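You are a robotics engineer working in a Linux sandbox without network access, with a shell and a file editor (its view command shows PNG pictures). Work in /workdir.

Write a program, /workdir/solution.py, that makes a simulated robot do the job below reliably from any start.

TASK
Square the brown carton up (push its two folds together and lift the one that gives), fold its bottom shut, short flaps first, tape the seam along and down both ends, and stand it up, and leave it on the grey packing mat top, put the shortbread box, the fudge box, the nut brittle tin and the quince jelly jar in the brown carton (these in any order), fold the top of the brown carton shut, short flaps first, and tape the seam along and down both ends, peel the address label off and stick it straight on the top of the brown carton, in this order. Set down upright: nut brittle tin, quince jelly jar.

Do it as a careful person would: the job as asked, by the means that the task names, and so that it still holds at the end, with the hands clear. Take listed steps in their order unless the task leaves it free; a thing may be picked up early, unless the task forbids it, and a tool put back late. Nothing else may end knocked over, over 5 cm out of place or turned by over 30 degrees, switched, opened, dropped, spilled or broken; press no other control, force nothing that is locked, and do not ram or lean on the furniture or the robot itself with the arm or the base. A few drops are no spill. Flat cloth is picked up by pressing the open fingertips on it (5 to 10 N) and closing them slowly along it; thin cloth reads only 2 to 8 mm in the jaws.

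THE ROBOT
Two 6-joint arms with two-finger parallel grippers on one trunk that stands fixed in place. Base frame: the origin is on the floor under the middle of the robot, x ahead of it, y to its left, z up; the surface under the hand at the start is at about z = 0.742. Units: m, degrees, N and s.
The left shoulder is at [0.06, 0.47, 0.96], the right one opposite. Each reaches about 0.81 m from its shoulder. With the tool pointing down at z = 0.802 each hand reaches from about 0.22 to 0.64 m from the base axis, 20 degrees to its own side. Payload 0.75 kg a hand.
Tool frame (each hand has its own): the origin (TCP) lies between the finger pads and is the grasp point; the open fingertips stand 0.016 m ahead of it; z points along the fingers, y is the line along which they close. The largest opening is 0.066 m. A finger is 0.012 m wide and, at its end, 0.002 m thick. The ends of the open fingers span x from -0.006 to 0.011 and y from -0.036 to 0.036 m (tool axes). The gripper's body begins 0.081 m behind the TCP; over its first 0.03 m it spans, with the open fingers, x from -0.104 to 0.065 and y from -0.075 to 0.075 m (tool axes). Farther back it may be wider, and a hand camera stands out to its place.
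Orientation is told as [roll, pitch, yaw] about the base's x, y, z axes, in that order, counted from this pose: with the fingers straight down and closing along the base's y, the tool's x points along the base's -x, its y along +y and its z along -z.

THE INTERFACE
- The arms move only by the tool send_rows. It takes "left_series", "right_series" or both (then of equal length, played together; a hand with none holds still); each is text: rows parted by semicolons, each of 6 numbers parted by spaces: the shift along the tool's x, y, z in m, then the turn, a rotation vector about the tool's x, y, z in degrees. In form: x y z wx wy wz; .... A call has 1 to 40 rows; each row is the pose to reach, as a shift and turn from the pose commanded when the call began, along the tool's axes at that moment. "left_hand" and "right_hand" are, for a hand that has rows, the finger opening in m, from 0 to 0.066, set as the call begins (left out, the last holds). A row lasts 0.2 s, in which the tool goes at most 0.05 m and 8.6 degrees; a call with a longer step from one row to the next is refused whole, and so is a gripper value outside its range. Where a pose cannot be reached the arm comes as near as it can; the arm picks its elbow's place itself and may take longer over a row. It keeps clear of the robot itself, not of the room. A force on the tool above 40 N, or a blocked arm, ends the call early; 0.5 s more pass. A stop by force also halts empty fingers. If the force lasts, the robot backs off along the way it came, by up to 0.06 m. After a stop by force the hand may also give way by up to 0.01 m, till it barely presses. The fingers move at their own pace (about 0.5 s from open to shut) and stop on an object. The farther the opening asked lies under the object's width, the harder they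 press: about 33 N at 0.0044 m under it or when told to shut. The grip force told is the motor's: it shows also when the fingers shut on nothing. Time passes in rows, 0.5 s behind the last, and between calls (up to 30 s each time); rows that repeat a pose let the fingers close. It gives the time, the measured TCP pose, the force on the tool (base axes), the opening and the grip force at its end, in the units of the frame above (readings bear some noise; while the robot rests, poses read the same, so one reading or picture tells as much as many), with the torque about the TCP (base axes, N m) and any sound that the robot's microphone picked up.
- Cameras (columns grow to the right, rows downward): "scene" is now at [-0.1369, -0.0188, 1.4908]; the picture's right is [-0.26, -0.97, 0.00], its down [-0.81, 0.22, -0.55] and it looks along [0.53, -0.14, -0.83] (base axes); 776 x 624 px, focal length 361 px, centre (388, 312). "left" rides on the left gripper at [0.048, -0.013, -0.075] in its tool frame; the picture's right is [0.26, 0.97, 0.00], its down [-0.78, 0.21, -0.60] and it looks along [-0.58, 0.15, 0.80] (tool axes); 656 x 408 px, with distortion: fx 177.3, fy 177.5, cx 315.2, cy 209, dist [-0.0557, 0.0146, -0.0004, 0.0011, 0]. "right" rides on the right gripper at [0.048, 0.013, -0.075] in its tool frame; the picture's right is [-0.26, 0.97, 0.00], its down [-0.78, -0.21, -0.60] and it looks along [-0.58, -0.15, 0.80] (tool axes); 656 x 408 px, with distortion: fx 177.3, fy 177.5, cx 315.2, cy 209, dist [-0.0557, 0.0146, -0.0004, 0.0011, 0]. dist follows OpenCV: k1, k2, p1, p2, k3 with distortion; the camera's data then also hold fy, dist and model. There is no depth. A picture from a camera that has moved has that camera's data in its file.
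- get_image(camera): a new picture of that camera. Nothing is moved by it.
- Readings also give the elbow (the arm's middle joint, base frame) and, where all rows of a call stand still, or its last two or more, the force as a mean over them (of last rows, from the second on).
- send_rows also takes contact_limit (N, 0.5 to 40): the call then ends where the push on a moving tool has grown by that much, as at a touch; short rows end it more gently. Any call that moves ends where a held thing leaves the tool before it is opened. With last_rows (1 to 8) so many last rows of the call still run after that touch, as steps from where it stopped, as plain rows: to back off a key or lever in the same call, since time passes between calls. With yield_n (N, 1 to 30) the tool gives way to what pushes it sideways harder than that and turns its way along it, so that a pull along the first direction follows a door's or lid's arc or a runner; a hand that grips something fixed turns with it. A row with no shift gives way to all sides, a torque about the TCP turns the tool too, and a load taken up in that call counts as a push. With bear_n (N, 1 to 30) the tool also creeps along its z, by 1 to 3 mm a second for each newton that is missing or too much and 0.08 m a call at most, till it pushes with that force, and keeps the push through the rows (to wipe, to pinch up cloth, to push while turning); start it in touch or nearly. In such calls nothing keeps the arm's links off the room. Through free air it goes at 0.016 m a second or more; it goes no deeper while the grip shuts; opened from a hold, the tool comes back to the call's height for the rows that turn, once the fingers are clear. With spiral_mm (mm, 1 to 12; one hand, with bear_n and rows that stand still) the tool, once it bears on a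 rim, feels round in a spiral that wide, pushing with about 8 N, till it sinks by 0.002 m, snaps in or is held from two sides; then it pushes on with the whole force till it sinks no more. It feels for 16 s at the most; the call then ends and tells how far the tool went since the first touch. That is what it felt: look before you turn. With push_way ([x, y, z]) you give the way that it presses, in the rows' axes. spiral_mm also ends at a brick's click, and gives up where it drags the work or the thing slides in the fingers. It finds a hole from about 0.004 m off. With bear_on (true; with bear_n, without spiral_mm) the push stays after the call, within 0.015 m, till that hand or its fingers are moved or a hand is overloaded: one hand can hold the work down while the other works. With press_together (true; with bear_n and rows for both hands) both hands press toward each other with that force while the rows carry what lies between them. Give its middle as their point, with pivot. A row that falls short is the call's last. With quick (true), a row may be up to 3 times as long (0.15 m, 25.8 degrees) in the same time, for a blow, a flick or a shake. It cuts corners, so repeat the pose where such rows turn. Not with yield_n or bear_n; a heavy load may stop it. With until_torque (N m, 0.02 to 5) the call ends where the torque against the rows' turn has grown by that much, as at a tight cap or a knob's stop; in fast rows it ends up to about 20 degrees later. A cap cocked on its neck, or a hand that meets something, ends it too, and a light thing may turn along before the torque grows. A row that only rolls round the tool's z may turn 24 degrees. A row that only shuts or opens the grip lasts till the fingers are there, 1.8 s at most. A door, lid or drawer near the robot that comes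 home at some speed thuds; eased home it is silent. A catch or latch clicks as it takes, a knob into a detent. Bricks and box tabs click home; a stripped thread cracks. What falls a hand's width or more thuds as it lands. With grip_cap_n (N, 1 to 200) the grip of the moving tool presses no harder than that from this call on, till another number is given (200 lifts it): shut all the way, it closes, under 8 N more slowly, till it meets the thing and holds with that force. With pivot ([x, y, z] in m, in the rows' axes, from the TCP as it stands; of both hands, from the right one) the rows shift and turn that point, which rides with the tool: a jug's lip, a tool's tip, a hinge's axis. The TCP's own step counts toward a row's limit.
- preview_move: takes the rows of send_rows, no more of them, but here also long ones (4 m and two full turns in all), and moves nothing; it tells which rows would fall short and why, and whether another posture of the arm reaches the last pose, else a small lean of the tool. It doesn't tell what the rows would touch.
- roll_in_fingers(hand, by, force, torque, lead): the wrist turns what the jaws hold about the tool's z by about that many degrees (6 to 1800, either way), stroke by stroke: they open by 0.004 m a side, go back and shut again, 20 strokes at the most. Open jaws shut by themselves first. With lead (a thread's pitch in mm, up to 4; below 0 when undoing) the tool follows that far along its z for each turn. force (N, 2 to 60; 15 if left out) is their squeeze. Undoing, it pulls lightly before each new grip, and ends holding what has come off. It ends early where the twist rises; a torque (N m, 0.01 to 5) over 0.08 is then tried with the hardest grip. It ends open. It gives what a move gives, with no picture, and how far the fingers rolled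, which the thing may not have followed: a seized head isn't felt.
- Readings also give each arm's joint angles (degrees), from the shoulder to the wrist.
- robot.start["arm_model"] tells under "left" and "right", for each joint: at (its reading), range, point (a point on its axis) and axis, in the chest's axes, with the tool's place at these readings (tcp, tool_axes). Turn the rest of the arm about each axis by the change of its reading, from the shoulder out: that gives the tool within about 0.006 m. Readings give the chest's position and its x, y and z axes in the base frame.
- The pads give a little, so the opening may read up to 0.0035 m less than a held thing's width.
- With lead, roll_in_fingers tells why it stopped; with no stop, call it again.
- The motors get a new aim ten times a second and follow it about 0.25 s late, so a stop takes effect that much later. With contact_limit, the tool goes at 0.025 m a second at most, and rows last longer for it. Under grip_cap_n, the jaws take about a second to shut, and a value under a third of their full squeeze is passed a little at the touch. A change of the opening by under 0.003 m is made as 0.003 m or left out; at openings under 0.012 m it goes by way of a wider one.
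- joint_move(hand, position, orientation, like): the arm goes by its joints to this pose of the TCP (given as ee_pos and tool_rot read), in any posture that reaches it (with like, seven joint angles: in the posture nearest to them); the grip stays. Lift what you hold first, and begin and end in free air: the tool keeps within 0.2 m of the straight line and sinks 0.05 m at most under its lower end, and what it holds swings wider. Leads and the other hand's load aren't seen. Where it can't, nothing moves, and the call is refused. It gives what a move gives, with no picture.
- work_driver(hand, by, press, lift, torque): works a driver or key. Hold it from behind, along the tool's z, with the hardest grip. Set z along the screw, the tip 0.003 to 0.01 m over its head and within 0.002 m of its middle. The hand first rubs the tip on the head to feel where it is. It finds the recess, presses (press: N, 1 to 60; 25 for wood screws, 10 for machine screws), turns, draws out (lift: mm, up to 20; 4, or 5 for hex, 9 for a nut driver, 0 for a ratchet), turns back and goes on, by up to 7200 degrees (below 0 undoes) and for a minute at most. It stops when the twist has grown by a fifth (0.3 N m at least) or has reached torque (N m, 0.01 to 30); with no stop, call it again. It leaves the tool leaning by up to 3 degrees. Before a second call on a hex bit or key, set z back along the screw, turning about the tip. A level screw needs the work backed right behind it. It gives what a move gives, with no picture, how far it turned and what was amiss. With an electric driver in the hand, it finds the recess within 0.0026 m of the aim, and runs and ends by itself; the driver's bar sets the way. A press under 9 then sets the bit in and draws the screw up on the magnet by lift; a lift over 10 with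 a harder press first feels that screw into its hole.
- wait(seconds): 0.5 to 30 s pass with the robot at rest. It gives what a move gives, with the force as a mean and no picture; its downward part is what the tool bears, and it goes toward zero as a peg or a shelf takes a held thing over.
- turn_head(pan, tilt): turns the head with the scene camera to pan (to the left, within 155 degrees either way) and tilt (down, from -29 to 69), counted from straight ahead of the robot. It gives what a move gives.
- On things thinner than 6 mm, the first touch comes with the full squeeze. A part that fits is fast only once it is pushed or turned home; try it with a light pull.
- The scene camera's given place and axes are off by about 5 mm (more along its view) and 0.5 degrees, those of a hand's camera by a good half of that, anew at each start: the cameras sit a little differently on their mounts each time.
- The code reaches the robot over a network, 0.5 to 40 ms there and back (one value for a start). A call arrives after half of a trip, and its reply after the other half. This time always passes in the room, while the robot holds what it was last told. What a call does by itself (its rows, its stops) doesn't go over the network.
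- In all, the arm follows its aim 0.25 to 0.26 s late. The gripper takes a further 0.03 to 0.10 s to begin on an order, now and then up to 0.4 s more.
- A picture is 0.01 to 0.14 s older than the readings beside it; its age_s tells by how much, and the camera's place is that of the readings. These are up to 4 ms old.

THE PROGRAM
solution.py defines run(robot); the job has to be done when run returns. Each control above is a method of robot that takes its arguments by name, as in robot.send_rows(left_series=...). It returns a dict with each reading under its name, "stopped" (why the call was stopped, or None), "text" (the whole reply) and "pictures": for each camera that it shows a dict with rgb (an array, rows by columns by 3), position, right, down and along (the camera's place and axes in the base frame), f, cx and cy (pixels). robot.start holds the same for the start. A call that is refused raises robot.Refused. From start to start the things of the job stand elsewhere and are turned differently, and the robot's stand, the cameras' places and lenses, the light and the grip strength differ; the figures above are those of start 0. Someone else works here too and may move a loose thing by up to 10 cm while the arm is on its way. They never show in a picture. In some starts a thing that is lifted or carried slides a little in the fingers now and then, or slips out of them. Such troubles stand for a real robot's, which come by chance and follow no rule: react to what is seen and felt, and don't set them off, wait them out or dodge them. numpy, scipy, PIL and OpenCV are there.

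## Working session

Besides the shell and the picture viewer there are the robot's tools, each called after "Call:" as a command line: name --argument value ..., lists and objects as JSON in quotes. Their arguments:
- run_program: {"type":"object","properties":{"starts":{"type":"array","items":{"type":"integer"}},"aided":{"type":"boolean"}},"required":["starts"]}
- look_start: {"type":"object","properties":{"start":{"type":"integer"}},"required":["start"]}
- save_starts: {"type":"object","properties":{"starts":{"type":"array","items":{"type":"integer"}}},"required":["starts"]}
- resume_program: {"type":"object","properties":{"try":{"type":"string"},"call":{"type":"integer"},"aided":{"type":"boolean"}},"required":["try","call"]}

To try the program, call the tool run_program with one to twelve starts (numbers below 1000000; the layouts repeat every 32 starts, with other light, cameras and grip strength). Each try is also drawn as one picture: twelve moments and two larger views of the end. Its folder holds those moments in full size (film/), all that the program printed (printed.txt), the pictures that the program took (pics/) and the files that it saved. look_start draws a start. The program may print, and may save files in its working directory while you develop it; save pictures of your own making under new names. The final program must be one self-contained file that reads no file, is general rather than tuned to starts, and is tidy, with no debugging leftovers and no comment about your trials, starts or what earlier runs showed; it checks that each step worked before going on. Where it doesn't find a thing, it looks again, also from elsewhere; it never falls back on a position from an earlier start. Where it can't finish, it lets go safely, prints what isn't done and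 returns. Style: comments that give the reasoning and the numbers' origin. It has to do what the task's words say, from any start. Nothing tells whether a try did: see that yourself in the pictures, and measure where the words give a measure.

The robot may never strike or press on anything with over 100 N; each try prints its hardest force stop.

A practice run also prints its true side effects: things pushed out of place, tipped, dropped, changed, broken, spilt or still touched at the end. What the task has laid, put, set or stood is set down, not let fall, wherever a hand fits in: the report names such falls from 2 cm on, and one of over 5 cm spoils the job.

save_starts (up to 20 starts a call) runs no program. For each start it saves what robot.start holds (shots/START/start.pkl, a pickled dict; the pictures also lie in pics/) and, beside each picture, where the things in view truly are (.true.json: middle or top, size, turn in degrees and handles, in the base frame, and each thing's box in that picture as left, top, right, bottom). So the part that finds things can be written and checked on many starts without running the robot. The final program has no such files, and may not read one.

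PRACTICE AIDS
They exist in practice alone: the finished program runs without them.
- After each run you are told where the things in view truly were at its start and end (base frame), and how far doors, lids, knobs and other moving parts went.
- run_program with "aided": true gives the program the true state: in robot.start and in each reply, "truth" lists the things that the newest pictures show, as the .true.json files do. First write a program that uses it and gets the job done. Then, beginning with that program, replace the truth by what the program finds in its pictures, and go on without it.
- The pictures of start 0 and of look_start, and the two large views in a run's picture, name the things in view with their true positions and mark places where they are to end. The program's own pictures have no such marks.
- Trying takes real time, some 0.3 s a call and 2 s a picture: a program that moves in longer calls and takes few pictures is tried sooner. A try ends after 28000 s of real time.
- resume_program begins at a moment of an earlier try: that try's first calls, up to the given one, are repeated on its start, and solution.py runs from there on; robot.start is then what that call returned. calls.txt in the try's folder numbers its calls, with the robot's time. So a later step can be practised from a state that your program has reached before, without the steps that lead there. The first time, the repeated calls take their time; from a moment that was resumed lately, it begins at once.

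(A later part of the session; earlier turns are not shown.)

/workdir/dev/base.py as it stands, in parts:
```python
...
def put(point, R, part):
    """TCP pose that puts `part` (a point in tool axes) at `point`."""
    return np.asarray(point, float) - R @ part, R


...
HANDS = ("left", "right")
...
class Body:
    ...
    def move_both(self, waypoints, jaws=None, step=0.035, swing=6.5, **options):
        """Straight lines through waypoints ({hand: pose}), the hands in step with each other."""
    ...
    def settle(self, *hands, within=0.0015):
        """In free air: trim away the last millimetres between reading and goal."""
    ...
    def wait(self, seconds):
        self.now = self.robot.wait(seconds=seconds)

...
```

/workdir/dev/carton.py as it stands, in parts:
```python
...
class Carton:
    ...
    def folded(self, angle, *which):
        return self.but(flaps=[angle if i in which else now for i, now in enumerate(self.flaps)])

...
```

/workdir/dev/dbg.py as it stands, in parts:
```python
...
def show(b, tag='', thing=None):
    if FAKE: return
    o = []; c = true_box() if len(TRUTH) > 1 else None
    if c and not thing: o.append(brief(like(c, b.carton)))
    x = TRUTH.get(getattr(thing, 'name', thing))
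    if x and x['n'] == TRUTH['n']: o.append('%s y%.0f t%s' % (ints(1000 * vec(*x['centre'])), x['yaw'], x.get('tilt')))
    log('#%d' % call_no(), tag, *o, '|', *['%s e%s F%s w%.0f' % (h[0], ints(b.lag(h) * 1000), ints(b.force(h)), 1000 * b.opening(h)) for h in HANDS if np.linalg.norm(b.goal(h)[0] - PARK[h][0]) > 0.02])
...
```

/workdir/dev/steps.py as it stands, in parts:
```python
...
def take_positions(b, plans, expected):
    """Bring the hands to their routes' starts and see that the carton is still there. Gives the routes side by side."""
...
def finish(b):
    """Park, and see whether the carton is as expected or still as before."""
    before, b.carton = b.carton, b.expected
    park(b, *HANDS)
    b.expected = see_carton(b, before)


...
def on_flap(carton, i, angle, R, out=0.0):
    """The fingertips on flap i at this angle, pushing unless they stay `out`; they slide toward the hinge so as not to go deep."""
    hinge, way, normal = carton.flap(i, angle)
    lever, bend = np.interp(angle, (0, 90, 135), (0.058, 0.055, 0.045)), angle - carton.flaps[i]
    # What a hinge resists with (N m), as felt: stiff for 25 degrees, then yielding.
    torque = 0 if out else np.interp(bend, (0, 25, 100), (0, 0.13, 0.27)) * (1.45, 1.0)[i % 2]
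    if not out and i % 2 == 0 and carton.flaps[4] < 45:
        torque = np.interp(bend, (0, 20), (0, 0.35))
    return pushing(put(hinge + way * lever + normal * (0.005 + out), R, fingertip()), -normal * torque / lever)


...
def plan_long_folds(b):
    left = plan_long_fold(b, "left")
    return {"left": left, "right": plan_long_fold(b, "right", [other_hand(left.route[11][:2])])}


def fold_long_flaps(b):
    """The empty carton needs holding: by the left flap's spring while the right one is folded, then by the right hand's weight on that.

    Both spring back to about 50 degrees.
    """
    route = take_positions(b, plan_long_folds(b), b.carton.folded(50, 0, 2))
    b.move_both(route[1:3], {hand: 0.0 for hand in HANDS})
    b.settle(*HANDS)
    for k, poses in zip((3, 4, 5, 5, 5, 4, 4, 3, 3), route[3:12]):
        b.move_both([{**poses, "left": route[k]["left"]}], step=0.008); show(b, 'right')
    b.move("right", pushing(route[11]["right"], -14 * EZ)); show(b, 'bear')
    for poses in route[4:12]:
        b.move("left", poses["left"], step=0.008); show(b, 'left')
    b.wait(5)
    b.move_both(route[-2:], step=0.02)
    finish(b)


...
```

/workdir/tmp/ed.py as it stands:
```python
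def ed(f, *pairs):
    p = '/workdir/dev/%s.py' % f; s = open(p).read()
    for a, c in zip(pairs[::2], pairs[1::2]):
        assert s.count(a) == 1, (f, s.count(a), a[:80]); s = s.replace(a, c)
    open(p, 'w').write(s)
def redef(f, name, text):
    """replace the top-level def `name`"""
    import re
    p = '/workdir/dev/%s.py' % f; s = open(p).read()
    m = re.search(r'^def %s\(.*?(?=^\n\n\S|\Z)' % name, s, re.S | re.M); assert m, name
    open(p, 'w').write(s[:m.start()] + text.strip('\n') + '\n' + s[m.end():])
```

Call:
run_program --starts '[0,7,12]' --aided true

```text
start 0: the program ran to its end; ended at 487 s after 309 calls; force stops 0; side effects: none; picture: runs/075_start0/film.png
truly, at the start (base frame, m): grey packing mat top top [0.41, -0.16, 0.741], turned -90.0 degrees; shortbread box middle [0.318, 0.209, 0.76], turned 125.0 degrees; brown carton inside top [0.365, -0.085, 0.82], turned -90.0 degrees; fudge box middle [0.305, 0.105, 0.758], turned 4.0 degrees; nut brittle tin middle [0.406, 0.071, 0.772], turned 165.0 degrees; quince jelly jar middle [0.45, 0.231, 0.769], turned -153.0 degrees; address label middle [0.53, 0.15, 0.815], turned -90.0 degrees; brown carton left bottom flap middle [0.325, -0.05, 0.75], turned to 0.0 degrees (shut 90.0, open 0.0); brown carton front bottom flap middle [0.321, -0.085, 0.743], turned to 0.0 degrees (shut 90.0, open 0.0); brown carton left wall middle [0.41, -0.05, 0.75], turned to 2.0 degrees (shut 90.0, open 0.0); brown carton back bottom flap middle [0.321, -0.235, 0.752], turned to 0.0 degrees (shut 90.0, open 0.0); brown carton back wall middle [0.41, -0.235, 0.752], turned to 178.0 degrees (shut 90.0, open 0.0); brown carton left top flap middle [0.495, -0.05, 0.75], turned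 to 0.0 degrees (shut 90.0, open 0.0); brown carton front top flap middle [0.499, -0.085, 0.743], turned to 0.0 degrees (shut 90.0, open 0.0); brown carton back top flap middle [0.499, -0.235, 0.752], turned to 0.0 degrees (shut 90.0, open 0.0); label feeder middle [0.556, 0.15, 0.777], turned -90.0 degrees
truly, at the end (base frame, m): brown carton middle [0.364, -0.238, 0.867], turned -26.0 degrees; grey packing mat top top [0.41, -0.16, 0.741], turned -90.0 degrees; shortbread box middle [0.318, 0.209, 0.76], turned 125.0 degrees; brown carton inside top [0.398, -0.169, 0.912], turned -26.0 degrees; fudge box middle [0.305, 0.105, 0.758], turned 4.0 degrees; nut brittle tin middle [0.402, 0.092, 0.771], turned 169.0 degrees; quince jelly jar middle [0.45, 0.231, 0.769], turned -153.0 degrees; address label middle [0.53, 0.15, 0.815], turned -90.0 degrees; brown carton front bottom flap middle [0.378, -0.211, 0.941], turned to 53.7 degrees (shut 90.0, open 0.0); red tape gun middle [0.435, -0.472, 0.769], turned 21.0 degrees; brown carton right bottom flap middle [0.465, -0.202, 0.905], turned to 103.7 degrees (shut 90.0, open 0.0); brown carton left bottom flap middle [0.33, -0.136, 0.905], turned to 103.8 degrees (shut 90.0, open 0.0); brown carton front top flap middle [0.367, -0.233, 0.779], turned to 7.8 degrees (shut 90.0, open 0.0); yellow dot key middle [0.271, -0.755, 0.749], turned 0.0 degrees; blue dot key middle [0.33, -0.755, 0.749], turned 0.0 degrees; pink dot key middle [0.375, -0.755, 0.749], turned 0.0 degrees
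truly, parts that move: brown carton left bottom flap turns from 90 (shut) to 0 (open) degrees: 0 at the start, 0 to 172 on the way, 103.8 at the end; brown carton front bottom flap turns from 90 (shut) to 0 (open) degrees: 0 at the start, -2.3 to 91.5 on the way, 53.7 at the end; brown carton left wall turns from 90 (shut) to 0 (open) degrees: 2 at the start, 2 to 135 on the way, 90.2 at the end; brown carton back bottom flap turns from 90 (shut) to 0 (open) degrees: 0 at the start, -11.8 to 14.3 on the way, 1.4 at the end; brown carton back wall turns from 90 (shut) to 0 (open) degrees: 178 at the start, 45 to 178 on the way, 89.8 at the end; brown carton left top flap turns from 90 (shut) to 0 (open) degrees: 0 at the start, 0 to 0 on the way, 0 at the end; brown carton front top flap turns from 90 (shut) to 0 (open) degrees: 0 at the start, -0.8 to 18.6 on the way, 7.8 at the end; brown carton back top flap turns from 90 (shut) to 0 (open) degrees: 0 at the start, -1.8 to 1.9 on the way, -0.8 at the end
Could not shut and tape the bottom: a long flap still stands open.
Could not shut and tape the bottom: a long flap still stands open.
Could not shut and tape the bottom: a long flap still stands open.
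Could not shut and tape the bottom: a long flap still stands open.

start 7: the program ran to its end; ended at 520 s after 333 calls; force stops 0; side effects: none; picture: runs/075_start7/film.png
truly, at the start (base frame, m): brown carton middle [0.421, -0.17, 0.743], turned -78.0 degrees; grey packing mat top top [0.46, -0.16, 0.741], turned -90.0 degrees; shortbread box middle [0.354, 0.208, 0.76], turned 159.0 degrees; brown carton inside top [0.378, -0.179, 0.82], turned -78.0 degrees; fudge box middle [0.318, 0.104, 0.758], turned 132.0 degrees; nut brittle tin middle [0.464, 0.105, 0.771], turned -107.0 degrees; quince jelly jar middle [0.472, 0.207, 0.769], turned -131.0 degrees; address label middle [0.59, 0.17, 0.815], turned -76.0 degrees; brown carton front bottom flap middle [0.334, -0.188, 0.743], turned to 0.0 degrees (shut 90.0, open 0.0); brown carton left bottom flap middle [0.331, -0.153, 0.75], turned to 0.0 degrees (shut 90.0, open 0.0); brown carton left wall middle [0.414, -0.136, 0.75], turned to 2.0 degrees (shut 90.0, open 0.0); brown carton back bottom flap middle [0.364, -0.335, 0.752], turned to 0.0 degrees (shut 90.0, open 0.0); brown carton back wall middle [0.451, -0.317, 0.752], turned to 178.0 degrees (shut 90.0, open 0.0); brown carton left top flap middle [0.497, -0.119, 0.75], turned to 0.0 degrees (shut 90.0, open 0.0); brown carton front top flap middle [0.508, -0.153, 0.743], turned to 0.0 degrees (shut 90.0, open 0.0); brown carton back top flap middle [0.538, -0.299, 0.752], turned to 0.0 degrees (shut 90.0, open 0.0)
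truly, at the end (base frame, m): brown carton middle [0.374, -0.257, 0.867], turned -25.0 degrees; grey packing mat top top [0.46, -0.16, 0.741], turned -90.0 degrees; shortbread box middle [0.354, 0.208, 0.76], turned 159.0 degrees; brown carton inside top [0.406, -0.187, 0.912], turned -25.0 degrees; fudge box middle [0.318, 0.104, 0.758], turned 132.0 degrees; nut brittle tin middle [0.474, 0.143, 0.771], turned -110.0 degrees; quince jelly jar middle [0.472, 0.207, 0.769], turned -131.0 degrees; address label middle [0.59, 0.17, 0.815], turned -76.0 degrees; brown carton front bottom flap middle [0.387, -0.229, 0.941], turned to 53.3 degrees (shut 90.0, open 0.0); red tape gun middle [0.46, -0.509, 0.769], turned 14.0 degrees; brown carton right bottom flap middle [0.475, -0.219, 0.906], turned to 103.0 degrees (shut 90.0, open 0.0); brown carton left bottom flap middle [0.34, -0.157, 0.905], turned to 103.5 degrees (shut 90.0, open 0.0); brown carton front top flap middle [0.377, -0.251, 0.779], turned to 9.2 degrees (shut 90.0, open 0.0); brown carton left wall middle [0.306, -0.14, 0.868], turned to 89.0 degrees (shut 90.0, open 0.0); yellow dot key middle [0.322, -0.755, 0.749], turned 0.0 degrees; blue dot key middle [0.38, -0.755, 0.749], turned 0.0 degrees
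truly, parts that move: brown carton front bottom flap turns from 90 (shut) to 0 (open) degrees: 0 at the start, -2 to 90.7 on the way, 53.3 at the end; brown carton left bottom flap turns from 90 (shut) to 0 (open) degrees: 0 at the start, 0 to 172 on the way, 103.5 at the end; brown carton left wall turns from 90 (shut) to 0 (open) degrees: 2 at the start, 2 to 135 on the way, 89 at the end; brown carton back bottom flap turns from 90 (shut) to 0 (open) degrees: 0 at the start, -10.4 to 14.7 on the way, 1.9 at the end; brown carton back wall turns from 90 (shut) to 0 (open) degrees: 178 at the start, 45 to 178 on the way, 91 at the end; brown carton left top flap turns from 90 (shut) to 0 (open) degrees: 0 at the start, 0 to 0 on the way, 0 at the end; brown carton front top flap turns from 90 (shut) to 0 (open) degrees: 0 at the start, -0.1 to 20.5 on the way, 9.2 at the end; brown carton back top flap turns from 90 (shut) to 0 (open) degrees: 0 at the start, -2.4 to 0.9 on the way, -0.7 at the end
Could not shut and tape the bottom: a long flap still stands open.
Could not shut and tape the bottom: a long flap still stands open.
Could not shut and tape the bottom: a long flap still stands open.
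Could not shut and tape the bottom: a long flap still stands open.

start 12: the program ran to its end; ended at 501 s after 330 calls; force stops 0; side effects: none; picture: runs/075_start12/film.png
truly, at the start (base frame, m): brown carton middle [0.497, -0.113, 0.743], turned -91.0 degrees; grey packing mat top top [0.46, -0.16, 0.741], turned -90.0 degrees; shortbread box middle [0.377, 0.189, 0.76], turned -3.0 degrees; brown carton inside top [0.452, -0.112, 0.82], turned -91.0 degrees; fudge box middle [0.352, 0.114, 0.758], turned 3.0 degrees; nut brittle tin middle [0.452, 0.104, 0.771], turned -30.0 degrees; quince jelly jar middle [0.54, 0.185, 0.769], turned -13.0 degrees; address label middle [0.643, 0.137, 0.815], turned -90.0 degrees; brown carton back bottom flap middle [0.406, -0.262, 0.752], turned to 0.0 degrees (shut 90.0, open 0.0); brown carton front bottom flap middle [0.408, -0.112, 0.743], turned to 0.0 degrees (shut 90.0, open 0.0); brown carton left bottom flap middle [0.412, -0.077, 0.75], turned to 0.0 degrees (shut 90.0, open 0.0); brown carton back wall middle [0.495, -0.262, 0.752], turned to 178.0 degrees (shut 90.0, open 0.0); brown carton left wall middle [0.497, -0.077, 0.75], turned to 2.0 degrees (shut 90.0, open 0.0); brown carton back top flap middle [0.584, -0.263, 0.752], turned to 0.0 degrees (shut 90.0, open 0.0); brown carton left top flap middle [0.582, -0.078, 0.75], turned to 0.0 degrees (shut 90.0, open 0.0); brown carton front top flap middle [0.585, -0.113, 0.743], turned to 0.0 degrees (shut 90.0, open 0.0)
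truly, at the end (base frame, m): brown carton middle [0.323, -0.303, 0.866], turned -28.0 degrees; grey packing mat top top [0.46, -0.16, 0.741], turned -90.0 degrees; shortbread box middle [0.377, 0.189, 0.76], turned -3.0 degrees; brown carton inside top [0.359, -0.236, 0.912], turned -28.0 degrees; fudge box middle [0.352, 0.114, 0.758], turned 3.0 degrees; nut brittle tin middle [0.453, 0.11, 0.771], turned -30.0 degrees; quince jelly jar middle [0.54, 0.185, 0.769], turned -13.0 degrees; address label middle [0.643, 0.138, 0.815], turned -90.0 degrees; brown carton front bottom flap middle [0.337, -0.277, 0.94], turned to 53.4 degrees (shut 90.0, open 0.0); brown carton right bottom flap middle [0.426, -0.27, 0.907], turned to 99.8 degrees (shut 90.0, open 0.0); brown carton left bottom flap middle [0.294, -0.202, 0.908], turned to 98.8 degrees (shut 90.0, open 0.0); brown carton back bottom flap middle [0.395, -0.17, 0.957], turned to 1.4 degrees (shut 90.0, open 0.0); brown carton front top flap middle [0.328, -0.295, 0.779], turned to 12.4 degrees (shut 90.0, open 0.0); brown carton left wall middle [0.261, -0.184, 0.867], turned to 89.1 degrees (shut 90.0, open 0.0); brown carton back wall middle [0.396, -0.168, 0.868], turned to 90.9 degrees (shut 90.0, open 0.0); brown carton right top flap middle [0.459, -0.286, 0.782], turned to 0.7 degrees (shut 90.0, open 0.0)
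truly, parts that move: brown carton back bottom flap turns from 90 (shut) to 0 (open) degrees: 0 at the start, -11.3 to 12.7 on the way, 1.4 at the end; brown carton front bottom flap turns from 90 (shut) to 0 (open) degrees: 0 at the start, -3.4 to 90.6 on the way, 53.4 at the end; brown carton left bottom flap turns from 90 (shut) to 0 (open) degrees: 0 at the start, 0 to 172 on the way, 98.8 at the end; brown carton back wall turns from 90 (shut) to 0 (open) degrees: 178 at the start, 45.8 to 178 on the way, 90.9 at the end; brown carton left wall turns from 90 (shut) to 0 (open) degrees: 2 at the start, 2 to 134.2 on the way, 89.1 at the end; brown carton back top flap turns from 90 (shut) to 0 (open) degrees: 0 at the start, -1.9 to 0.6 on the way, -1.5 at the end; brown carton left top flap turns from 90 (shut) to 0 (open) degrees: 0 at the start, 0 to 1.1 on the way, 1 at the end; brown carton front top flap turns from 90 (shut) to 0 (open) degrees: 0 at the start, 0 to 25 on the way, 12.4 at the end
Could not shut and tape the bottom: a long flap still stands open.
Could not shut and tape the bottom: a long flap still stands open.
Could not shut and tape the bottom: a long flap still stands open.
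Could not shut and tape the bottom: a long flap still stands open.
```

```bash
cd /workdir; ./lg 0 'fold_a_long_flap' 28 150; grep -n "sub 5" runs/075_start*/log.txt | head -20
```

```text
== runs/075_start0
l fold_a_long_flap room 17 [20, 55, 180] [32 41 42 51 73 111] 
r fold_a_long_flap room 22 [0, 55, 180] [19 -16 122 -124 -44 -76] 
#185 SEE c[449 -114 867] yaw-27 zt0 sk88 f[1 104 -1 102 0 0 0 0] shown .28 err[1 -1 -1 -0 1] f[2 -0 -1 -2]
#188 right c[449 -110 869] yaw-26 zt1 sk87 f[-0 104 -0 104 0 0 1 0] | l e[2 1 -0] F[-9 7 -1] w0 r e[1 -0 1] F[-4 -3 0] w0
#189 right c[447 -107 868] yaw-29 zt0 sk87 f[9 104 8 104 0 0 1 0] | l e[4 3 2] F[-8 10 -0] w0 r e[2 -1 1] F[-6 -6 0] w0
#190 right c[448 -106 868] yaw-29 zt0 sk87 f[18 104 14 104 0 0 1 0] | l e[8 6 1] F[-6 11 0] w0 r e[2 -1 0] F[-7 -7 2] w0
#191 right c[448 -106 868] yaw-29 zt0 sk87 f[29 104 14 104 0 0 1 0] | l e[8 6 1] F[-4 11 1] w0 r e[3 -2 1] F[-6 -6 4] w0
#192 right c[448 -106 868] yaw-29 zt0 sk87 f[39 104 14 104 0 0 1 0] | l e[8 5 2] F[-4 11 0] w0 r e[3 -1 2] F[-6 -7 5] w0
#193 right c[448 -106 868] yaw-29 zt0 sk87 f[52 104 11 104 1 0 1 0] | l e[-1 1 2] F[12 -4 0] w0 r e[4 -1 3] F[-4 -5 5] w0
#194 right c[447 -107 868] yaw-29 zt0 sk87 f[64 104 11 104 1 0 1 0] | l e[-2 1 2] F[9 -2 0] w0 r e[4 -2 3] F[-2 -5 7] w0
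#195 right c[447 -107 868] yaw-29 zt0 sk87 f[77 104 2 104 1 0 1 0] | l e[-0 0 -1] F[10 -8 0] w0 r e[4 -1 3] F[-2 -4 6] w0
#196 right c[447 -107 868] yaw-29 zt0 sk87 f[91 104 2 104 1 0 1 0] | l e[-1 1 -1] F[11 -8 -1] w0 r e[1 -0 1] F[1 -0 8] w0
#197 bear c[447 -107 868] yaw-29 zt0 sk87 f[91 104 2 104 1 0 1 0] | l e[-1 1 -0] F[10 -7 -1] w0 r e[0 -1 1] F[0 0 16] w0
#198 left c[442 -117 867] yaw-29 zt0 sk87 f[91 104 4 104 9 0 1 0] | l e[-3 -3 1] F[-6 8 0] w0 r e[1 -1 1] F[1 -0 12] w0
#199 left c[435 -130 866] yaw-29 zt2 sk87 f[91 104 6 104 18 0 1 0] | l e[-10 -8 0] F[-6 10 -1] w0 r e[0 -1 -1] F[0 1 12] w0
#200 left c[435 -130 866] yaw-29 zt2 sk87 f[91 104 7 104 19 0 1 0] | l e[-1 -0 -3] F[-6 10 -0] w0 r e[0 -1 -1] F[0 -0 13] w0
#201 left c[431 -136 867] yaw-29 zt1 sk87 f[91 104 8 105 14 0 1 0] | l e[2 2 -5] F[-5 9 -0] w0 r e[-0 -1 -3] F[-1 -2 13] w0
#202 left c[431 -136 867] yaw-29 zt1 sk87 f[91 104 8 105 14 0 1 0] | l e[10 8 -7] F[-3 8 1] w0 r e[-0 -1 -3] F[-2 -0 13] w0
#203 left c[431 -136 867] yaw-29 zt1 sk87 f[91 104 7 105 14 0 1 0] | l e[15 15 -10] F[3 4 3] w0 r e[-0 -1 -3] F[-1 -3 13] w0
#204 left c[431 -136 867] yaw-29 zt1 sk87 f[91 104 3 105 14 0 -1 0] | l e[19 20 -15] F[2 6 1] w0 r e[-0 -1 -3] F[-1 -2 13] w0
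#205 left c[431 -136 867] yaw-29 zt1 sk87 f[91 104 2 105 14 0 -1 0] | l e[21 21 -11] F[-1 7 4] w0 r e[-0 -2 -3] F[-2 -2 12] w0
#210 SEE c[435 -132 867] yaw-29 zt0 sk88 f[50 105 3 101 0 0 0 0] shown .29 err[2 1 -1 0 1] f[-3 1 2 -3]
--- sub 5 call 211 t 339 real 760
STUCK 211 shut and tape the bottom a long flap still stands open
#213 SEE c[435 -132 867] yaw-29 zt0 sk88 f[51 105 3 101 0 0 0 0] shown .29 err[2 1 -1 0 1] f[-3 1 2 -3]
#214 thing nut brittle tin [403 91 0] score .97 err[2 0 0]
#214 thing quince jelly jar [453 229 0] score .92 err[4 -0 0]
#214 thing fudge box [307 105 4] score .95 err[3 2 -0]
runs/075_start0/log.txt:70:--- sub 5  call 150 t 231 real 534
runs/075_start0/log.txt:77:--- sub 5  call 165 t 263 real 596
runs/075_start0/log.txt:85:--- sub 5  call 182 t 294 real 660
runs/075_start0/log.txt:109:--- sub 5  call 211 t 339 real 760
runs/075_start0/log.txt:142:--- sub 5  call 243 t 388 real 889
runs/075_start0/log.txt:175:--- sub 5  call 277 t 438 real 1017
runs/075_start0/log.txt:208:--- sub 5  call 308 t 487 real 1141
runs/075_start12/log.txt:67:--- sub 5  call 170 t 261 real 589
runs/075_start12/log.txt:73:--- sub 5  call 185 t 287 real 638
runs/075_start12/log.txt:80:--- sub 5  call 200 t 311 real 690
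runs/075_start12/log.txt:104:--- sub 5  call 230 t 353 real 790
runs/075_start12/log.txt:137:--- sub 5  call 264 t 402 real 919
runs/075_start12/log.txt:170:--- sub 5  call 295 t 453 real 1049
runs/075_start12/log.txt:203:--- sub 5  call 329 t 501 real 1167
runs/075_start7/log.txt:71:--- sub 5  call 172 t 266 real 595
runs/075_start7/log.txt:78:--- sub 5  call 187 t 296 real 658
runs/075_start7/log.txt:84:--- sub 5  call 204 t 326 real 727
runs/075_start7/log.txt:108:--- sub 5  call 232 t 371 real 832
runs/075_start7/log.txt:147:--- sub 5  call 266 t 420 real 957
runs/075_start7/log.txt:186:--- sub 5  call 300 t 474 real 1092
```

```bash
cd /workdir/tmp; cat > p.py <<'EOF'
from ed import *
redef('steps', 'fold_long_flaps', '''def fold_long_flaps(b):
    """Both at once and face to face, so that the empty carton stays put. They spring back to about 50 degrees.

    A flap that fell behind would only push the carton away, so the left arm, which is soft this way, is made to keep pace.
    """
    route = take_positions(b, plan_long_folds(b), b.carton.folded(50, 0, 2))
    b.move_both(route[1:3], {hand: 0.0 for hand in HANDS})
    b.settle(*HANDS)
    for poses in route[3:-2]:
        b.move_both([poses], step=0.008); show(b, 'fold')
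        b.settle("left", within=0.004); show(b, 'settled')
    b.wait(5)
    b.move_both(route[-2:], step=0.02)
    finish(b)
''')
ed('steps', '''    # What a hinge resists with (N m), as felt: stiff for 25 degrees, then yielding.
    torque = 0 if out else np.interp(bend, (0, 25, 100), (0, 0.13, 0.27)) * (1.45, 1.0)[i % 2]
    if not out and i % 2 == 0 and carton.flaps[4] < 45:
        torque = np.interp(bend, (0, 20), (0, 0.35))
''', '''    # What a hinge resists with (N m), as felt: stiff at first, most of all a long one that was never bent, then yielding.
    bends, torques = ((0, 25, 100), (0, 0.13, 0.27)) if i % 2 else ((0, 16 if abs(carton.flaps[i]) < 20 else 60), (0, 0.42))
    torque = 0 if out else np.interp(bend, bends, torques)
''')
EOF
python3 p.py; cd ..; ./mk
```

```text
(no output)
```

Call:
resume_program --try "075_start0" --call 182 --aided true

```text
start 0: the program ran to its end; ended at 497 s after 163 calls; force stops 0; side effects: none; picture: runs/076_start0/film.png
truly, at the start (base frame, m): grey packing mat top top [0.41, -0.16, 0.741], turned -90.0 degrees; shortbread box middle [0.318, 0.209, 0.76], turned 125.0 degrees; brown carton inside top [0.365, -0.085, 0.82], turned -90.0 degrees; fudge box middle [0.305, 0.105, 0.758], turned 4.0 degrees; nut brittle tin middle [0.406, 0.071, 0.772], turned 165.0 degrees; quince jelly jar middle [0.45, 0.231, 0.769], turned -153.0 degrees; address label middle [0.53, 0.15, 0.815], turned -90.0 degrees; brown carton left bottom flap middle [0.325, -0.05, 0.75], turned to 0.0 degrees (shut 90.0, open 0.0); brown carton front bottom flap middle [0.321, -0.085, 0.743], turned to 0.0 degrees (shut 90.0, open 0.0); brown carton left wall middle [0.41, -0.05, 0.75], turned to 2.0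 degrees (shut 90.0, open 0.0); brown carton back bottom flap middle [0.321, -0.235, 0.752], turned to 0.0 degrees (shut 90.0, open 0.0); brown carton back wall middle [0.41, -0.235, 0.752], turned to 178.0 degrees (shut 90.0, open 0.0); brown carton left top flap middle [0.495, -0.05, 0.75], turned to 0.0 degrees (shut 90.0, open 0.0); brown carton front top flap middle [0.499, -0.085, 0.743], turned to 0.0 degrees (shut 90.0, open 0.0); brown carton back top flap middle [0.499, -0.235, 0.752], turned to 0.0 degrees (shut 90.0, open 0.0); label feeder middle [0.556, 0.15, 0.777], turned -90.0 degrees
truly, at the end (base frame, m): brown carton middle [0.314, -0.053, 0.868], turned 0.0 degrees; grey packing mat top top [0.41, -0.16, 0.741], turned -90.0 degrees; shortbread box middle [0.318, 0.21, 0.76], turned 126.0 degrees; brown carton inside top [0.315, 0.024, 0.912], turned 0.0 degrees; fudge box middle [0.302, 0.127, 0.758], turned 0.0 degrees; nut brittle tin middle [0.397, 0.127, 0.771], turned 150.0 degrees; quince jelly jar middle [0.45, 0.231, 0.769], turned -153.0 degrees; address label middle [0.53, 0.15, 0.815], turned -90.0 degrees; brown carton back wall middle [0.311, 0.101, 0.866], turned to 88.7 degrees (shut 90.0, open 0.0); brown carton back bottom flap middle [0.311, 0.063, 0.917], turned to 90.6 degrees (shut 90.0, open 0.0); yellow dot key middle [0.271, -0.755, 0.749], turned 0.0 degrees; blue dot key middle [0.33, -0.755, 0.749], turned 0.0 degrees; pink dot key middle [0.375, -0.755, 0.749], turned 0.0 degrees; brown carton left bottom flap middle [0.238, 0.025, 0.905], turned to 103.1 degrees (shut 90.0, open 0.0); red tape gun middle [0.266, -0.187, 0.79], turned 132.0 degrees; brown carton back top flap middle [0.311, 0.099, 0.778], turned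 to 1.0 degrees (shut 90.0, open 0.0)
truly, parts that move: brown carton left bottom flap turns from 90 (shut) to 0 (open) degrees: 0 at the start, 0 to 172 on the way, 103.1 at the end; brown carton front bottom flap turns from 90 (shut) to 0 (open) degrees: 0 at the start, -2.3 to 90.8 on the way, 90.6 at the end; brown carton left wall turns from 90 (shut) to 0 (open) degrees: 2 at the start, 2 to 135 on the way, 91.2 at the end; brown carton back bottom flap turns from 90 (shut) to 0 (open) degrees: 0 at the start, -11.8 to 90.8 on the way, 90.6 at the end; brown carton back wall turns from 90 (shut) to 0 (open) degrees: 178 at the start, 45 to 178 on the way, 88.7 at the end; brown carton left top flap turns from 90 (shut) to 0 (open) degrees: 0 at the start, 0 to 0 on the way, 0 at the end; brown carton front top flap turns from 90 (shut) to 0 (open) degrees: 0 at the start, -0.8 to 5.1 on the way, -0 at the end; brown carton back top flap turns from 90 (shut) to 0 (open) degrees: 0 at the start, -2.6 to 2.5 on the way, 1 at the end
Could not shut and tape the bottom: the right arm finds no way to [ 0.455 -0.485  1.019].
Could not shut and tape the bottom: the tape gun is not to be seen.
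Could not shut and tape the bottom: the tape gun is not to be seen.
Could not shut and tape the bottom: the tape gun is not to be seen.
```

```bash
cd /workdir; ./lg 0 'resumed' 150 150
```

```text
== runs/076_start0
resumed /workdir/runs/075_start0/mark_5_182.pkl .06
PLACE room 9 nr 0 c[449 -114 867] yaw-27 zt0 sk88 f[1 104 -1 102 0 0 0 0]
PLACE room 10 nr 0 c[449 -114 867] yaw-27 zt0 sk88 f[1 104 -1 102 0 0 0 0]
l fold_a_long_flap room 17 [20, 55, 180] [32 41 42 51 73 111] 
r fold_a_long_flap room 22 [0, 55, 180] [19 -16 122 -124 -44 -76] 
#185 SEE c[449 -114 867] yaw-27 zt0 sk88 f[1 104 -1 102 0 0 0 0] shown .28 err[1 -1 -1 -0 1] f[2 -0 -1 -2]
#189 fold c[449 -110 869] yaw-26 zt1 sk87 f[-0 104 -0 104 0 0 1 0] | l e[1 1 1] F[-8 6 0] w0 r e[1 -1 -0] F[-3 -2 0] w0
#189 settled c[449 -110 869] yaw-26 zt1 sk87 f[-0 104 -0 104 0 0 1 0] | l e[1 1 1] F[-8 6 0] w0 r e[1 -1 -0] F[-3 -2 0] w0
#190 fold c[450 -109 868] yaw-27 zt0 sk87 f[9 104 10 104 0 0 1 0] | l e[2 0 2] F[-5 9 -0] w0 r e[1 -1 -0] F[-4 -6 1] w0
#190 settled c[450 -109 868] yaw-27 zt0 sk87 f[9 104 10 104 0 0 1 0] | l e[2 0 2] F[-5 9 -0] w0 r e[1 -1 -0] F[-4 -6 1] w0
#191 fold c[450 -109 868] yaw-27 zt0 sk87 f[19 104 17 104 0 0 1 0] | l e[3 3 3] F[-3 10 2] w0 r e[1 -2 -1] F[-6 -7 2] w0
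#194 settled c[450 -105 868] yaw-28 zt0 sk87 f[18 104 15 104 0 0 2 0] | l e[10 5 2] F[5 1 0] w0 r e[-0 1 -0] F[-7 -6 2] w0
#195 fold c[448 -107 868] yaw-28 zt0 sk88 f[29 104 35 104 2 0 1 0] | l e[1 -3 -3] F[-3 12 1] w0 r e[1 -2 -1] F[-6 -7 3] w0
#196 settled c[447 -105 868] yaw-28 zt0 sk89 f[29 104 32 104 1 0 1 0] | l e[0 0 0] F[11 -4 -0] w0 r e[1 -2 -1] F[-4 -6 3] w0
#197 fold c[447 -105 868] yaw-27 zt0 sk89 f[39 104 45 104 1 0 1 0] | l e[1 -1 -1] F[-4 12 2] w0 r e[2 -2 -0] F[-6 -7 5] w0
#197 settled c[447 -105 868] yaw-27 zt0 sk89 f[39 104 45 104 1 0 1 0] | l e[1 -1 -1] F[-4 12 2] w0 r e[2 -2 -0] F[-6 -7 5] w0
#198 fold c[447 -105 868] yaw-27 zt0 sk89 f[51 104 56 104 1 0 1 0] | l e[0 -0 -0] F[-3 11 4] w0 r e[1 -2 1] F[-5 -7 6] w0
#198 settled c[447 -105 868] yaw-27 zt0 sk89 f[51 104 56 104 1 0 1 0] | l e[0 -0 -0] F[-3 11 4] w0 r e[1 -2 1] F[-5 -7 6] w0
#199 fold c[446 -106 868] yaw-27 zt0 sk89 f[66 104 68 104 2 0 0 0] | l e[-1 -1 -1] F[1 6 5] w0 r e[2 -2 0] F[-4 -6 6] w0
#199 settled c[446 -106 868] yaw-27 zt0 sk89 f[66 104 68 104 2 0 0 0] | l e[-1 -1 -1] F[1 6 5] w0 r e[2 -2 0] F[-4 -6 6] w0
#200 fold c[446 -105 868] yaw-27 zt0 sk89 f[79 104 84 104 2 0 0 0] | l e[-17 -11 -4] F[2 -1 5] w0 r e[2 -2 0] F[-2 -3 6] w0
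#203 settled c[448 -106 868] yaw-27 zt0 sk88 f[79 104 78 104 1 0 1 0] | l e[-3 -2 1] F[-3 0 3] w0 r e[2 -1 0] F[-2 -1 6] w0
#204 fold c[448 -105 868] yaw-27 zt0 sk88 f[91 104 91 104 0 0 2 0] | l e[7 7 -1] F[-2 1 11] w0 r e[0 -0 1] F[2 1 10] w0
#205 settled c[448 -105 868] yaw-27 zt0 sk88 f[91 104 86 104 0 0 1 0] | l e[-1 -1 3] F[-6 4 2] w0 r e[0 -0 1] F[1 0 10] w0
#210 SEE c[450 -107 867] yaw-29 zt0 sk86 f[54 104 47 106 0 0 0 0] shown .27 err[2 -1 -1 -1 -2] f[1 1 -39 2]
--- sub 5 call 211 t 341 real 682
l hold_both_flaps room 13 [35, 50, 0] [57 26 74 11 30 -14] 
#216 holding c[449 -103 868] yaw-27 zt0 sk88 f[91 104 91 104 1 0 3 0] | l e[-2 0 3] F[2 -3 15] w66
#217 SEE c[450 -106 867] yaw-27 zt0 sk88 f[90 90 93 90 0 0 0 0] shown .23 err[1 -1 -1 0 0] f[-1 -14 2 -14]
r tape_the_seam room 10 [36] [10 37 67 -59 -56 77] 
#220 recheck tape gun [463 -453 21] score .24 err[-3 -1 -0]
#224 grip c[449 -103 868] yaw-27 zt0 sk88 f[91 104 91 104 0 0 3 0] | l e[-1 1 3] F[1 -1 17] w66 r e[-0 -1 -1] F[-1 1 4] w22
#235 st [-166 50 105 0 0] [-164 -1 34 106 1] [-163 -0 32 106 2] m.94 F[-3 -1 -6] 
#237 st [-138 -50 118 0 0] [-137 -4 -59 119 1] [-137 -4 -64 118 2] m.95 F[-0 -1 -2] 
#239 st [-126 -50 118 4 1] [-128 -3 -61 117 1] [-127 -4 -64 117 1] m.94 F[13 1 -9] 
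#241 st [-126 -50 118 8 2] [-128 2 -61 113 0] [-127 1 -64 113 1] m.86 F[13 -1 -10] 
#243 st [-126 -35 118 8 2] [-128 2 -51 112 2] [-127 0 -54 111 2] m.83 F[11 0 -9] 
#245 st [-126 -20 118 8 2] [-127 2 -34 112 2] [-126 5 -37 112 3] m.82 F[5 -2 -9] rip
#247 st [-126 -5 118 8 2] [-127 4 -17 112 2] [-126 1 -20 112 2] m.82 F[6 -2 -9] 
#249 st [-130 4 116 0 0] [-137 13 -9 114 -2] [-133 14 -12 115 -0] m.91 F[-7 -3 -3] 
#251 st [-120 19 105 0 0] [-127 6 7 104 -1] [-126 1 -0 103 2] m.91 F[11 2 -6] 
#253 st [-106 19 62 0 0] [-116 -12 10 61 2] [-118 -11 7 60 2] m.95 F[8 2 -5] 
#255 st [-106 13 62 1 -6] [-121 -13 3 59 2] [-123 -10 1 59 1] m.96 F[3 -1 0] rip
#257 st [-106 13 62 1 -10] [-121 -13 -6 59 3] [-124 -12 -8 58 2] m.95 F[4 -2 -1] 
#259 st [-81 13 62 1 -10] [-117 -17 -6 56 3] [-119 -21 -8 56 3] m.94 F[12 -1 -7] 
#261 st [-55 13 62 1 -10] [-94 -17 -3 54 3] [-95 -21 -7 54 4] m.91 F[10 1 -7] 
#263 st [-30 13 62 1 -10] [-74 -21 -3 54 3] [-76 -18 -6 53 2] m.93 F[12 -0 -7] 
#267 st [0 13 57 1 -10] [21 4 -21 62 -1] [17 5 -24 61 -1] m.95 F[6 4 -7] 
#269 st [30 13 52 1 -10] [39 -13 -18 56 4] [36 -12 -21 54 3] m.96 F[7 4 -7] 
#271 st [60 13 47 1 -10] [51 48 -3 45 -10] [52 27 -18 47 -7] m.73 F[6 1 -1] 
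#273 st [85 13 43 1 -10] [80 34 -29 48 -7] [71 61 -19 43 -17] m.69 F[7 1 -5] snap
#275 st [108 13 40 1 -10] [87 30 -18 43 -7] [76 61 -4 36 -18] m.54 F[11 -4 -0] 
#277 pressed c[281 26 879] yaw0 zt8 sk89 f[91 104 91 104 0 0 3 0] | l e[-2 7 -25] F[-2 1 1] w0 r e[35 -17 -14] F[10 -3 0] w22
refused right [102. -15. 105. 109. -71. -153.] [-25. 10. 90. . -15. .] it found no way there; nothing moved
refused right [102. -15. 105. 109. -71. -153.] [-25. 10. 85. . 40. .] it found no way there; nothing moved
refused right [102. -15. 105. 109. -71. -153.] [-25. 10. 70. . 90. 80.] it found no way there; nothing moved
refused right [102. -15. 105. 109. -71. -153.] [-1. 7. 89. -1. 82. 162.] it found no way there; nothing moved
jump right 2 .030 .159
refused right [102. -15. 105. 109. -71. -153.] [51. -14. 94. 54. 6. 4.] it found no way there; nothing moved
jump right 2 .030 .191
refused right [102. -15. 105. 109. -71. -153.] [51. -29. 89. 54. 6. 4.] it found no way there; nothing moved
jump right 2 .030 .214
refused right [102. -15. 105. 109. -71. -153.] [51. -44. 84. 54. 6. 4.] it found no way there; nothing moved
STUCK 102 shut and tape the bottom the right arm finds no way to [.455 -.485 1.019]
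TEXT 289 heard: thud
#290 SEE c[358 -53 867] yaw-1 zt0 sk88 f[91 92 94 90 0 0 0 0] shown .13 err[46 -75 -0 -1 -3] f[0 -12 3 -13]
#291 SEE c[320 24 867] yaw-1 zt0 sk98 f[77 103 83 106 0 0 0 0] shown .28 err[8 1 -0 -1 6] f[-14 -1 -7 2]
#292 thing nut brittle tin [399 128 0] score .55 err[3 2 0]
#292 thing quince jelly jar [452 229 0] score .89 err[3 -0 0]
#292 thing fudge box [304 126 -1] score .54 err[3 1 -1]
#292 thing shortbread box [320 209 125] score .48 err[3 1 -1]
#292 thing label feeder [557 148 -1] score .82 err[2 -1 -1]
#292 thing tape gun [355 -14 296] score .13 err[122 153 -16]
#295 thing shortbread box [318 210 125] score .49 err[1 2 -1]
#295 thing tape gun [344 -19 293] score .14 err[111 148 -19]
#298 thing shortbread box [322 209 125] score .54 err[5 0 -1]
#298 thing tape gun [367 -12 300] score .09 err[133 155 -12]
#299 thing tape gun [354 -15 296] score .12 err[121 152 -16]
#302 thing tape gun [340 -21 291] score .14 err[107 146 -21]
#305 thing tape gun [366 -12 299] score .10 err[133 155 -13]
STUCK 123 shut and tape the bottom the tape gun is not to be seen
#307 SEE c[320 24 867] yaw-1 zt0 sk98 f[77 100 83 109 0 0 0 0] shown .27 err[8 1 -0 -1 6] f[-14 -3 -8 5]
#308 thing nut brittle tin [398 127 0] score .59 err[2 2 0]
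#308 thing quince jelly jar [452 230 0] score .88 err[3 0 0]
#308 thing fudge box [305 126 0] score .55 err[4 1 0]
#308 thing shortbread box [320 209 125] score .49 err[3 1 -1]
#308 thing label feeder [557 147 -1] score .82 err[2 -1 -1]
#308 thing tape gun [354 -15 295] score .13 err[121 152 -17]
#311 thing shortbread box [319 210 125] score .48 err[2 2 -1]
#311 thing tape gun [342 -20 291] score .14 err[109 146 -21]
#314 thing shortbread box [322 209 125] score .52 err[5 0 -1]
#314 thing tape gun [355 -14 296] score .10 err[122 153 -16]
#315 thing tape gun [354 -15 295] score .12 err[121 151 -17]
#318 thing tape gun [339 -21 291] score .14 err[106 146 -21]
#321 thing tape gun [366 -12 299] score .10 err[133 155 -13]
STUCK 139 shut and tape the bottom the tape gun is not to be seen
#323 SEE c[320 24 867] yaw-1 zt0 sk98 f[77 100 83 109 0 0 0 0] shown .27 err[8 1 -0 -1 6] f[-14 -3 -8 5]
#324 thing nut brittle tin [399 128 0] score .54 err[3 2 0]
#324 thing quince jelly jar [452 229 0] score .88 err[3 -0 0]
#324 thing fudge box [304 126 -1] score .54 err[3 1 -1]
#324 thing shortbread box [320 209 124] score .48 err[3 1 -2]
#324 thing label feeder [557 147 -1] score .81 err[2 -1 -1]
#324 thing tape gun [317 -32 283] score .13 err[83 135 -29]
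#327 thing shortbread box [318 210 125] score .48 err[1 1 -1]
#327 thing tape gun [340 -20 291] score .13 err[107 146 -21]
#330 thing shortbread box [322 209 125] score .52 err[5 0 -1]
#330 thing tape gun [366 -12 299] score .09 err[133 155 -13]
#331 thing tape gun [354 -15 296] score .12 err[121 151 -16]
#334 thing tape gun [340 -21 291] score .14 err[107 146 -21]
#337 thing tape gun [364 -9 299] score .11 err[131 158 -13]
STUCK 155 shut and tape the bottom the tape gun is not to be seen
GAVE UP
```

```bash
cd /workdir; grep -l "see_hold\|def gun_at" old/*.py; sed -n '/^def tape_stations/,/^def plan_tum/p' old/job2.py | head -150; grep -n " st \|station" runs/064_start4/log.txt | head -40 | cut -c1-170; sed -n '/^def note/,$p' dev/dbg.py | grep -n -A8 "station"
```

```text
old/e26.py
old/job2.py
def tape_stations(last_rake):
    """The roller's way up the far wall, along the seam toward the robot and down the near wall.

    Each station is (along the seam, above the lid, rake, push along the seam, push upward). The tape
    takes from about 6 N on. The rakes keep the roll, the blade and the hand off the carton.
    """
    edge, r = LONG / 2 + BOARD, ROLLER_RADIUS
    wall = edge + r
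    return ([(-wall - 0.04, 0.05, 105, 0, 0), (-wall - 0.012, -0.05, 118, 0, 0)],
            [(-wall, -0.05, 118, 4, 1)] + [(-wall, z, 118, 8, 2) for z in (-0.05, -0.035, -0.02, -0.005)]
            + [(-wall - 0.004, 0.004, 116, 0, 0), (-edge - 0.006, r + 0.006, 105, 0, 0), (-edge + 0.008, r + 0.006, 62, 0, 0)],
            [(-edge + 0.008, r, 62, 0.5, -6)] + [(s, r, 62, 1, -10) for s in np.linspace(-edge + 0.008, -0.03, 4)],
            [(s, r, np.interp(s, (-0.03, 0.1), (62, 40)), 1, -10) for s in (0, 0.03, 0.06, 0.085, edge - 0.006)],
            [(edge, r + 0.004, last_rake, 0, 0), (wall + 0.008, r + 0.004, last_rake, 0, 0), (wall + 0.006, -0.006, last_rake, 0, 0),
             (wall, -0.006, last_rake, -4, 0), (wall, -0.008, last_rake, -8, 0)] + [(wall, z, last_rake, -8, -2) for z in (-0.02, -0.035, -0.05)],
            [(wall + 0.01, -0.05, last_rake + 6, 0, 0), (edge + 0.05, 0, 45, 0, 0), (edge + 0.06, 0.07, 45, 0, 0)])


class TapeGun:
    """The gun in the right hand. It shifts in the fingers with every push, so the hand's camera keeps track of it."""

    def __init__(self, carton, hold=GUN_HOLD):
        self.top, self.seam = lid(carton)
        self.hold = hold  # the tool in the gun's frame while nothing pushes

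    def pose_for(self, s, z, rake, along, up):
        force = along * self.seam + up * EZ
        p, R = gun_pose(self.top + s * self.seam + z * EZ, self.seam, rake)
        across = R @ unit(np.cross(ROLLER - GUN_GRIP, EZ))
        give = np.interp(force @ across, (-7, -4, 4, 7), (-0.014, -0.004, 0.004, 0.014))  # the handle rocks between the narrow fingers
        return pushing(placed((p + give * across, R), self.hold), force, relative(self.hold, (ROLLER, np.eye(3)))[0])

    def roll(self, b, stations):
        """Go from station to station; how often the tape was heard to pay out."""
        rips = 0
        for station in stations:
            b.move("right", self.pose_for(*station), step=0.006 if any(station[3:]) else 0.012, swing=4)
            rips += b.now["text"].count("rip,") + b.now["text"].count("heard: rip")
            p, R = see_hold(b, self, station)
            self.hold = p, R @ rz(heading(R[0]))
        return rips
19:    elif k == 'station':
20-        b, c, hold, st = a[1:]; top, seam = c.lid(); o = []
21-        for h in HOLD[0], HOLD[2]:
22-            if h:
23-                g = placed(b.pose('right'), relative(h, (np.zeros(3), np.eye(3)))); r = g[0] + g[1] @ ROLLER - top
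24-                o += [ints([1000 * r @ seam, 1000 * r @ np.cross(seam, EZ), 1000 * r[2], math.degrees(math.atan2(-g[1][2, 0], -g[1][:, 0] @ seam)), math.degrees(g[1][2, 2])])]
25-        log('#%d st' % call_no(), ints(vec(*st) * (1000, 1000, 1, 1, 1)), *o, 'm%.2f' % HOLD[1], 'F' + ints(b.force('right')), ' '.join(HEARD)); HEARD.clear()
26-    else: log(*a)
27-HOLD = [None, 0, None]; HEARD = []
```

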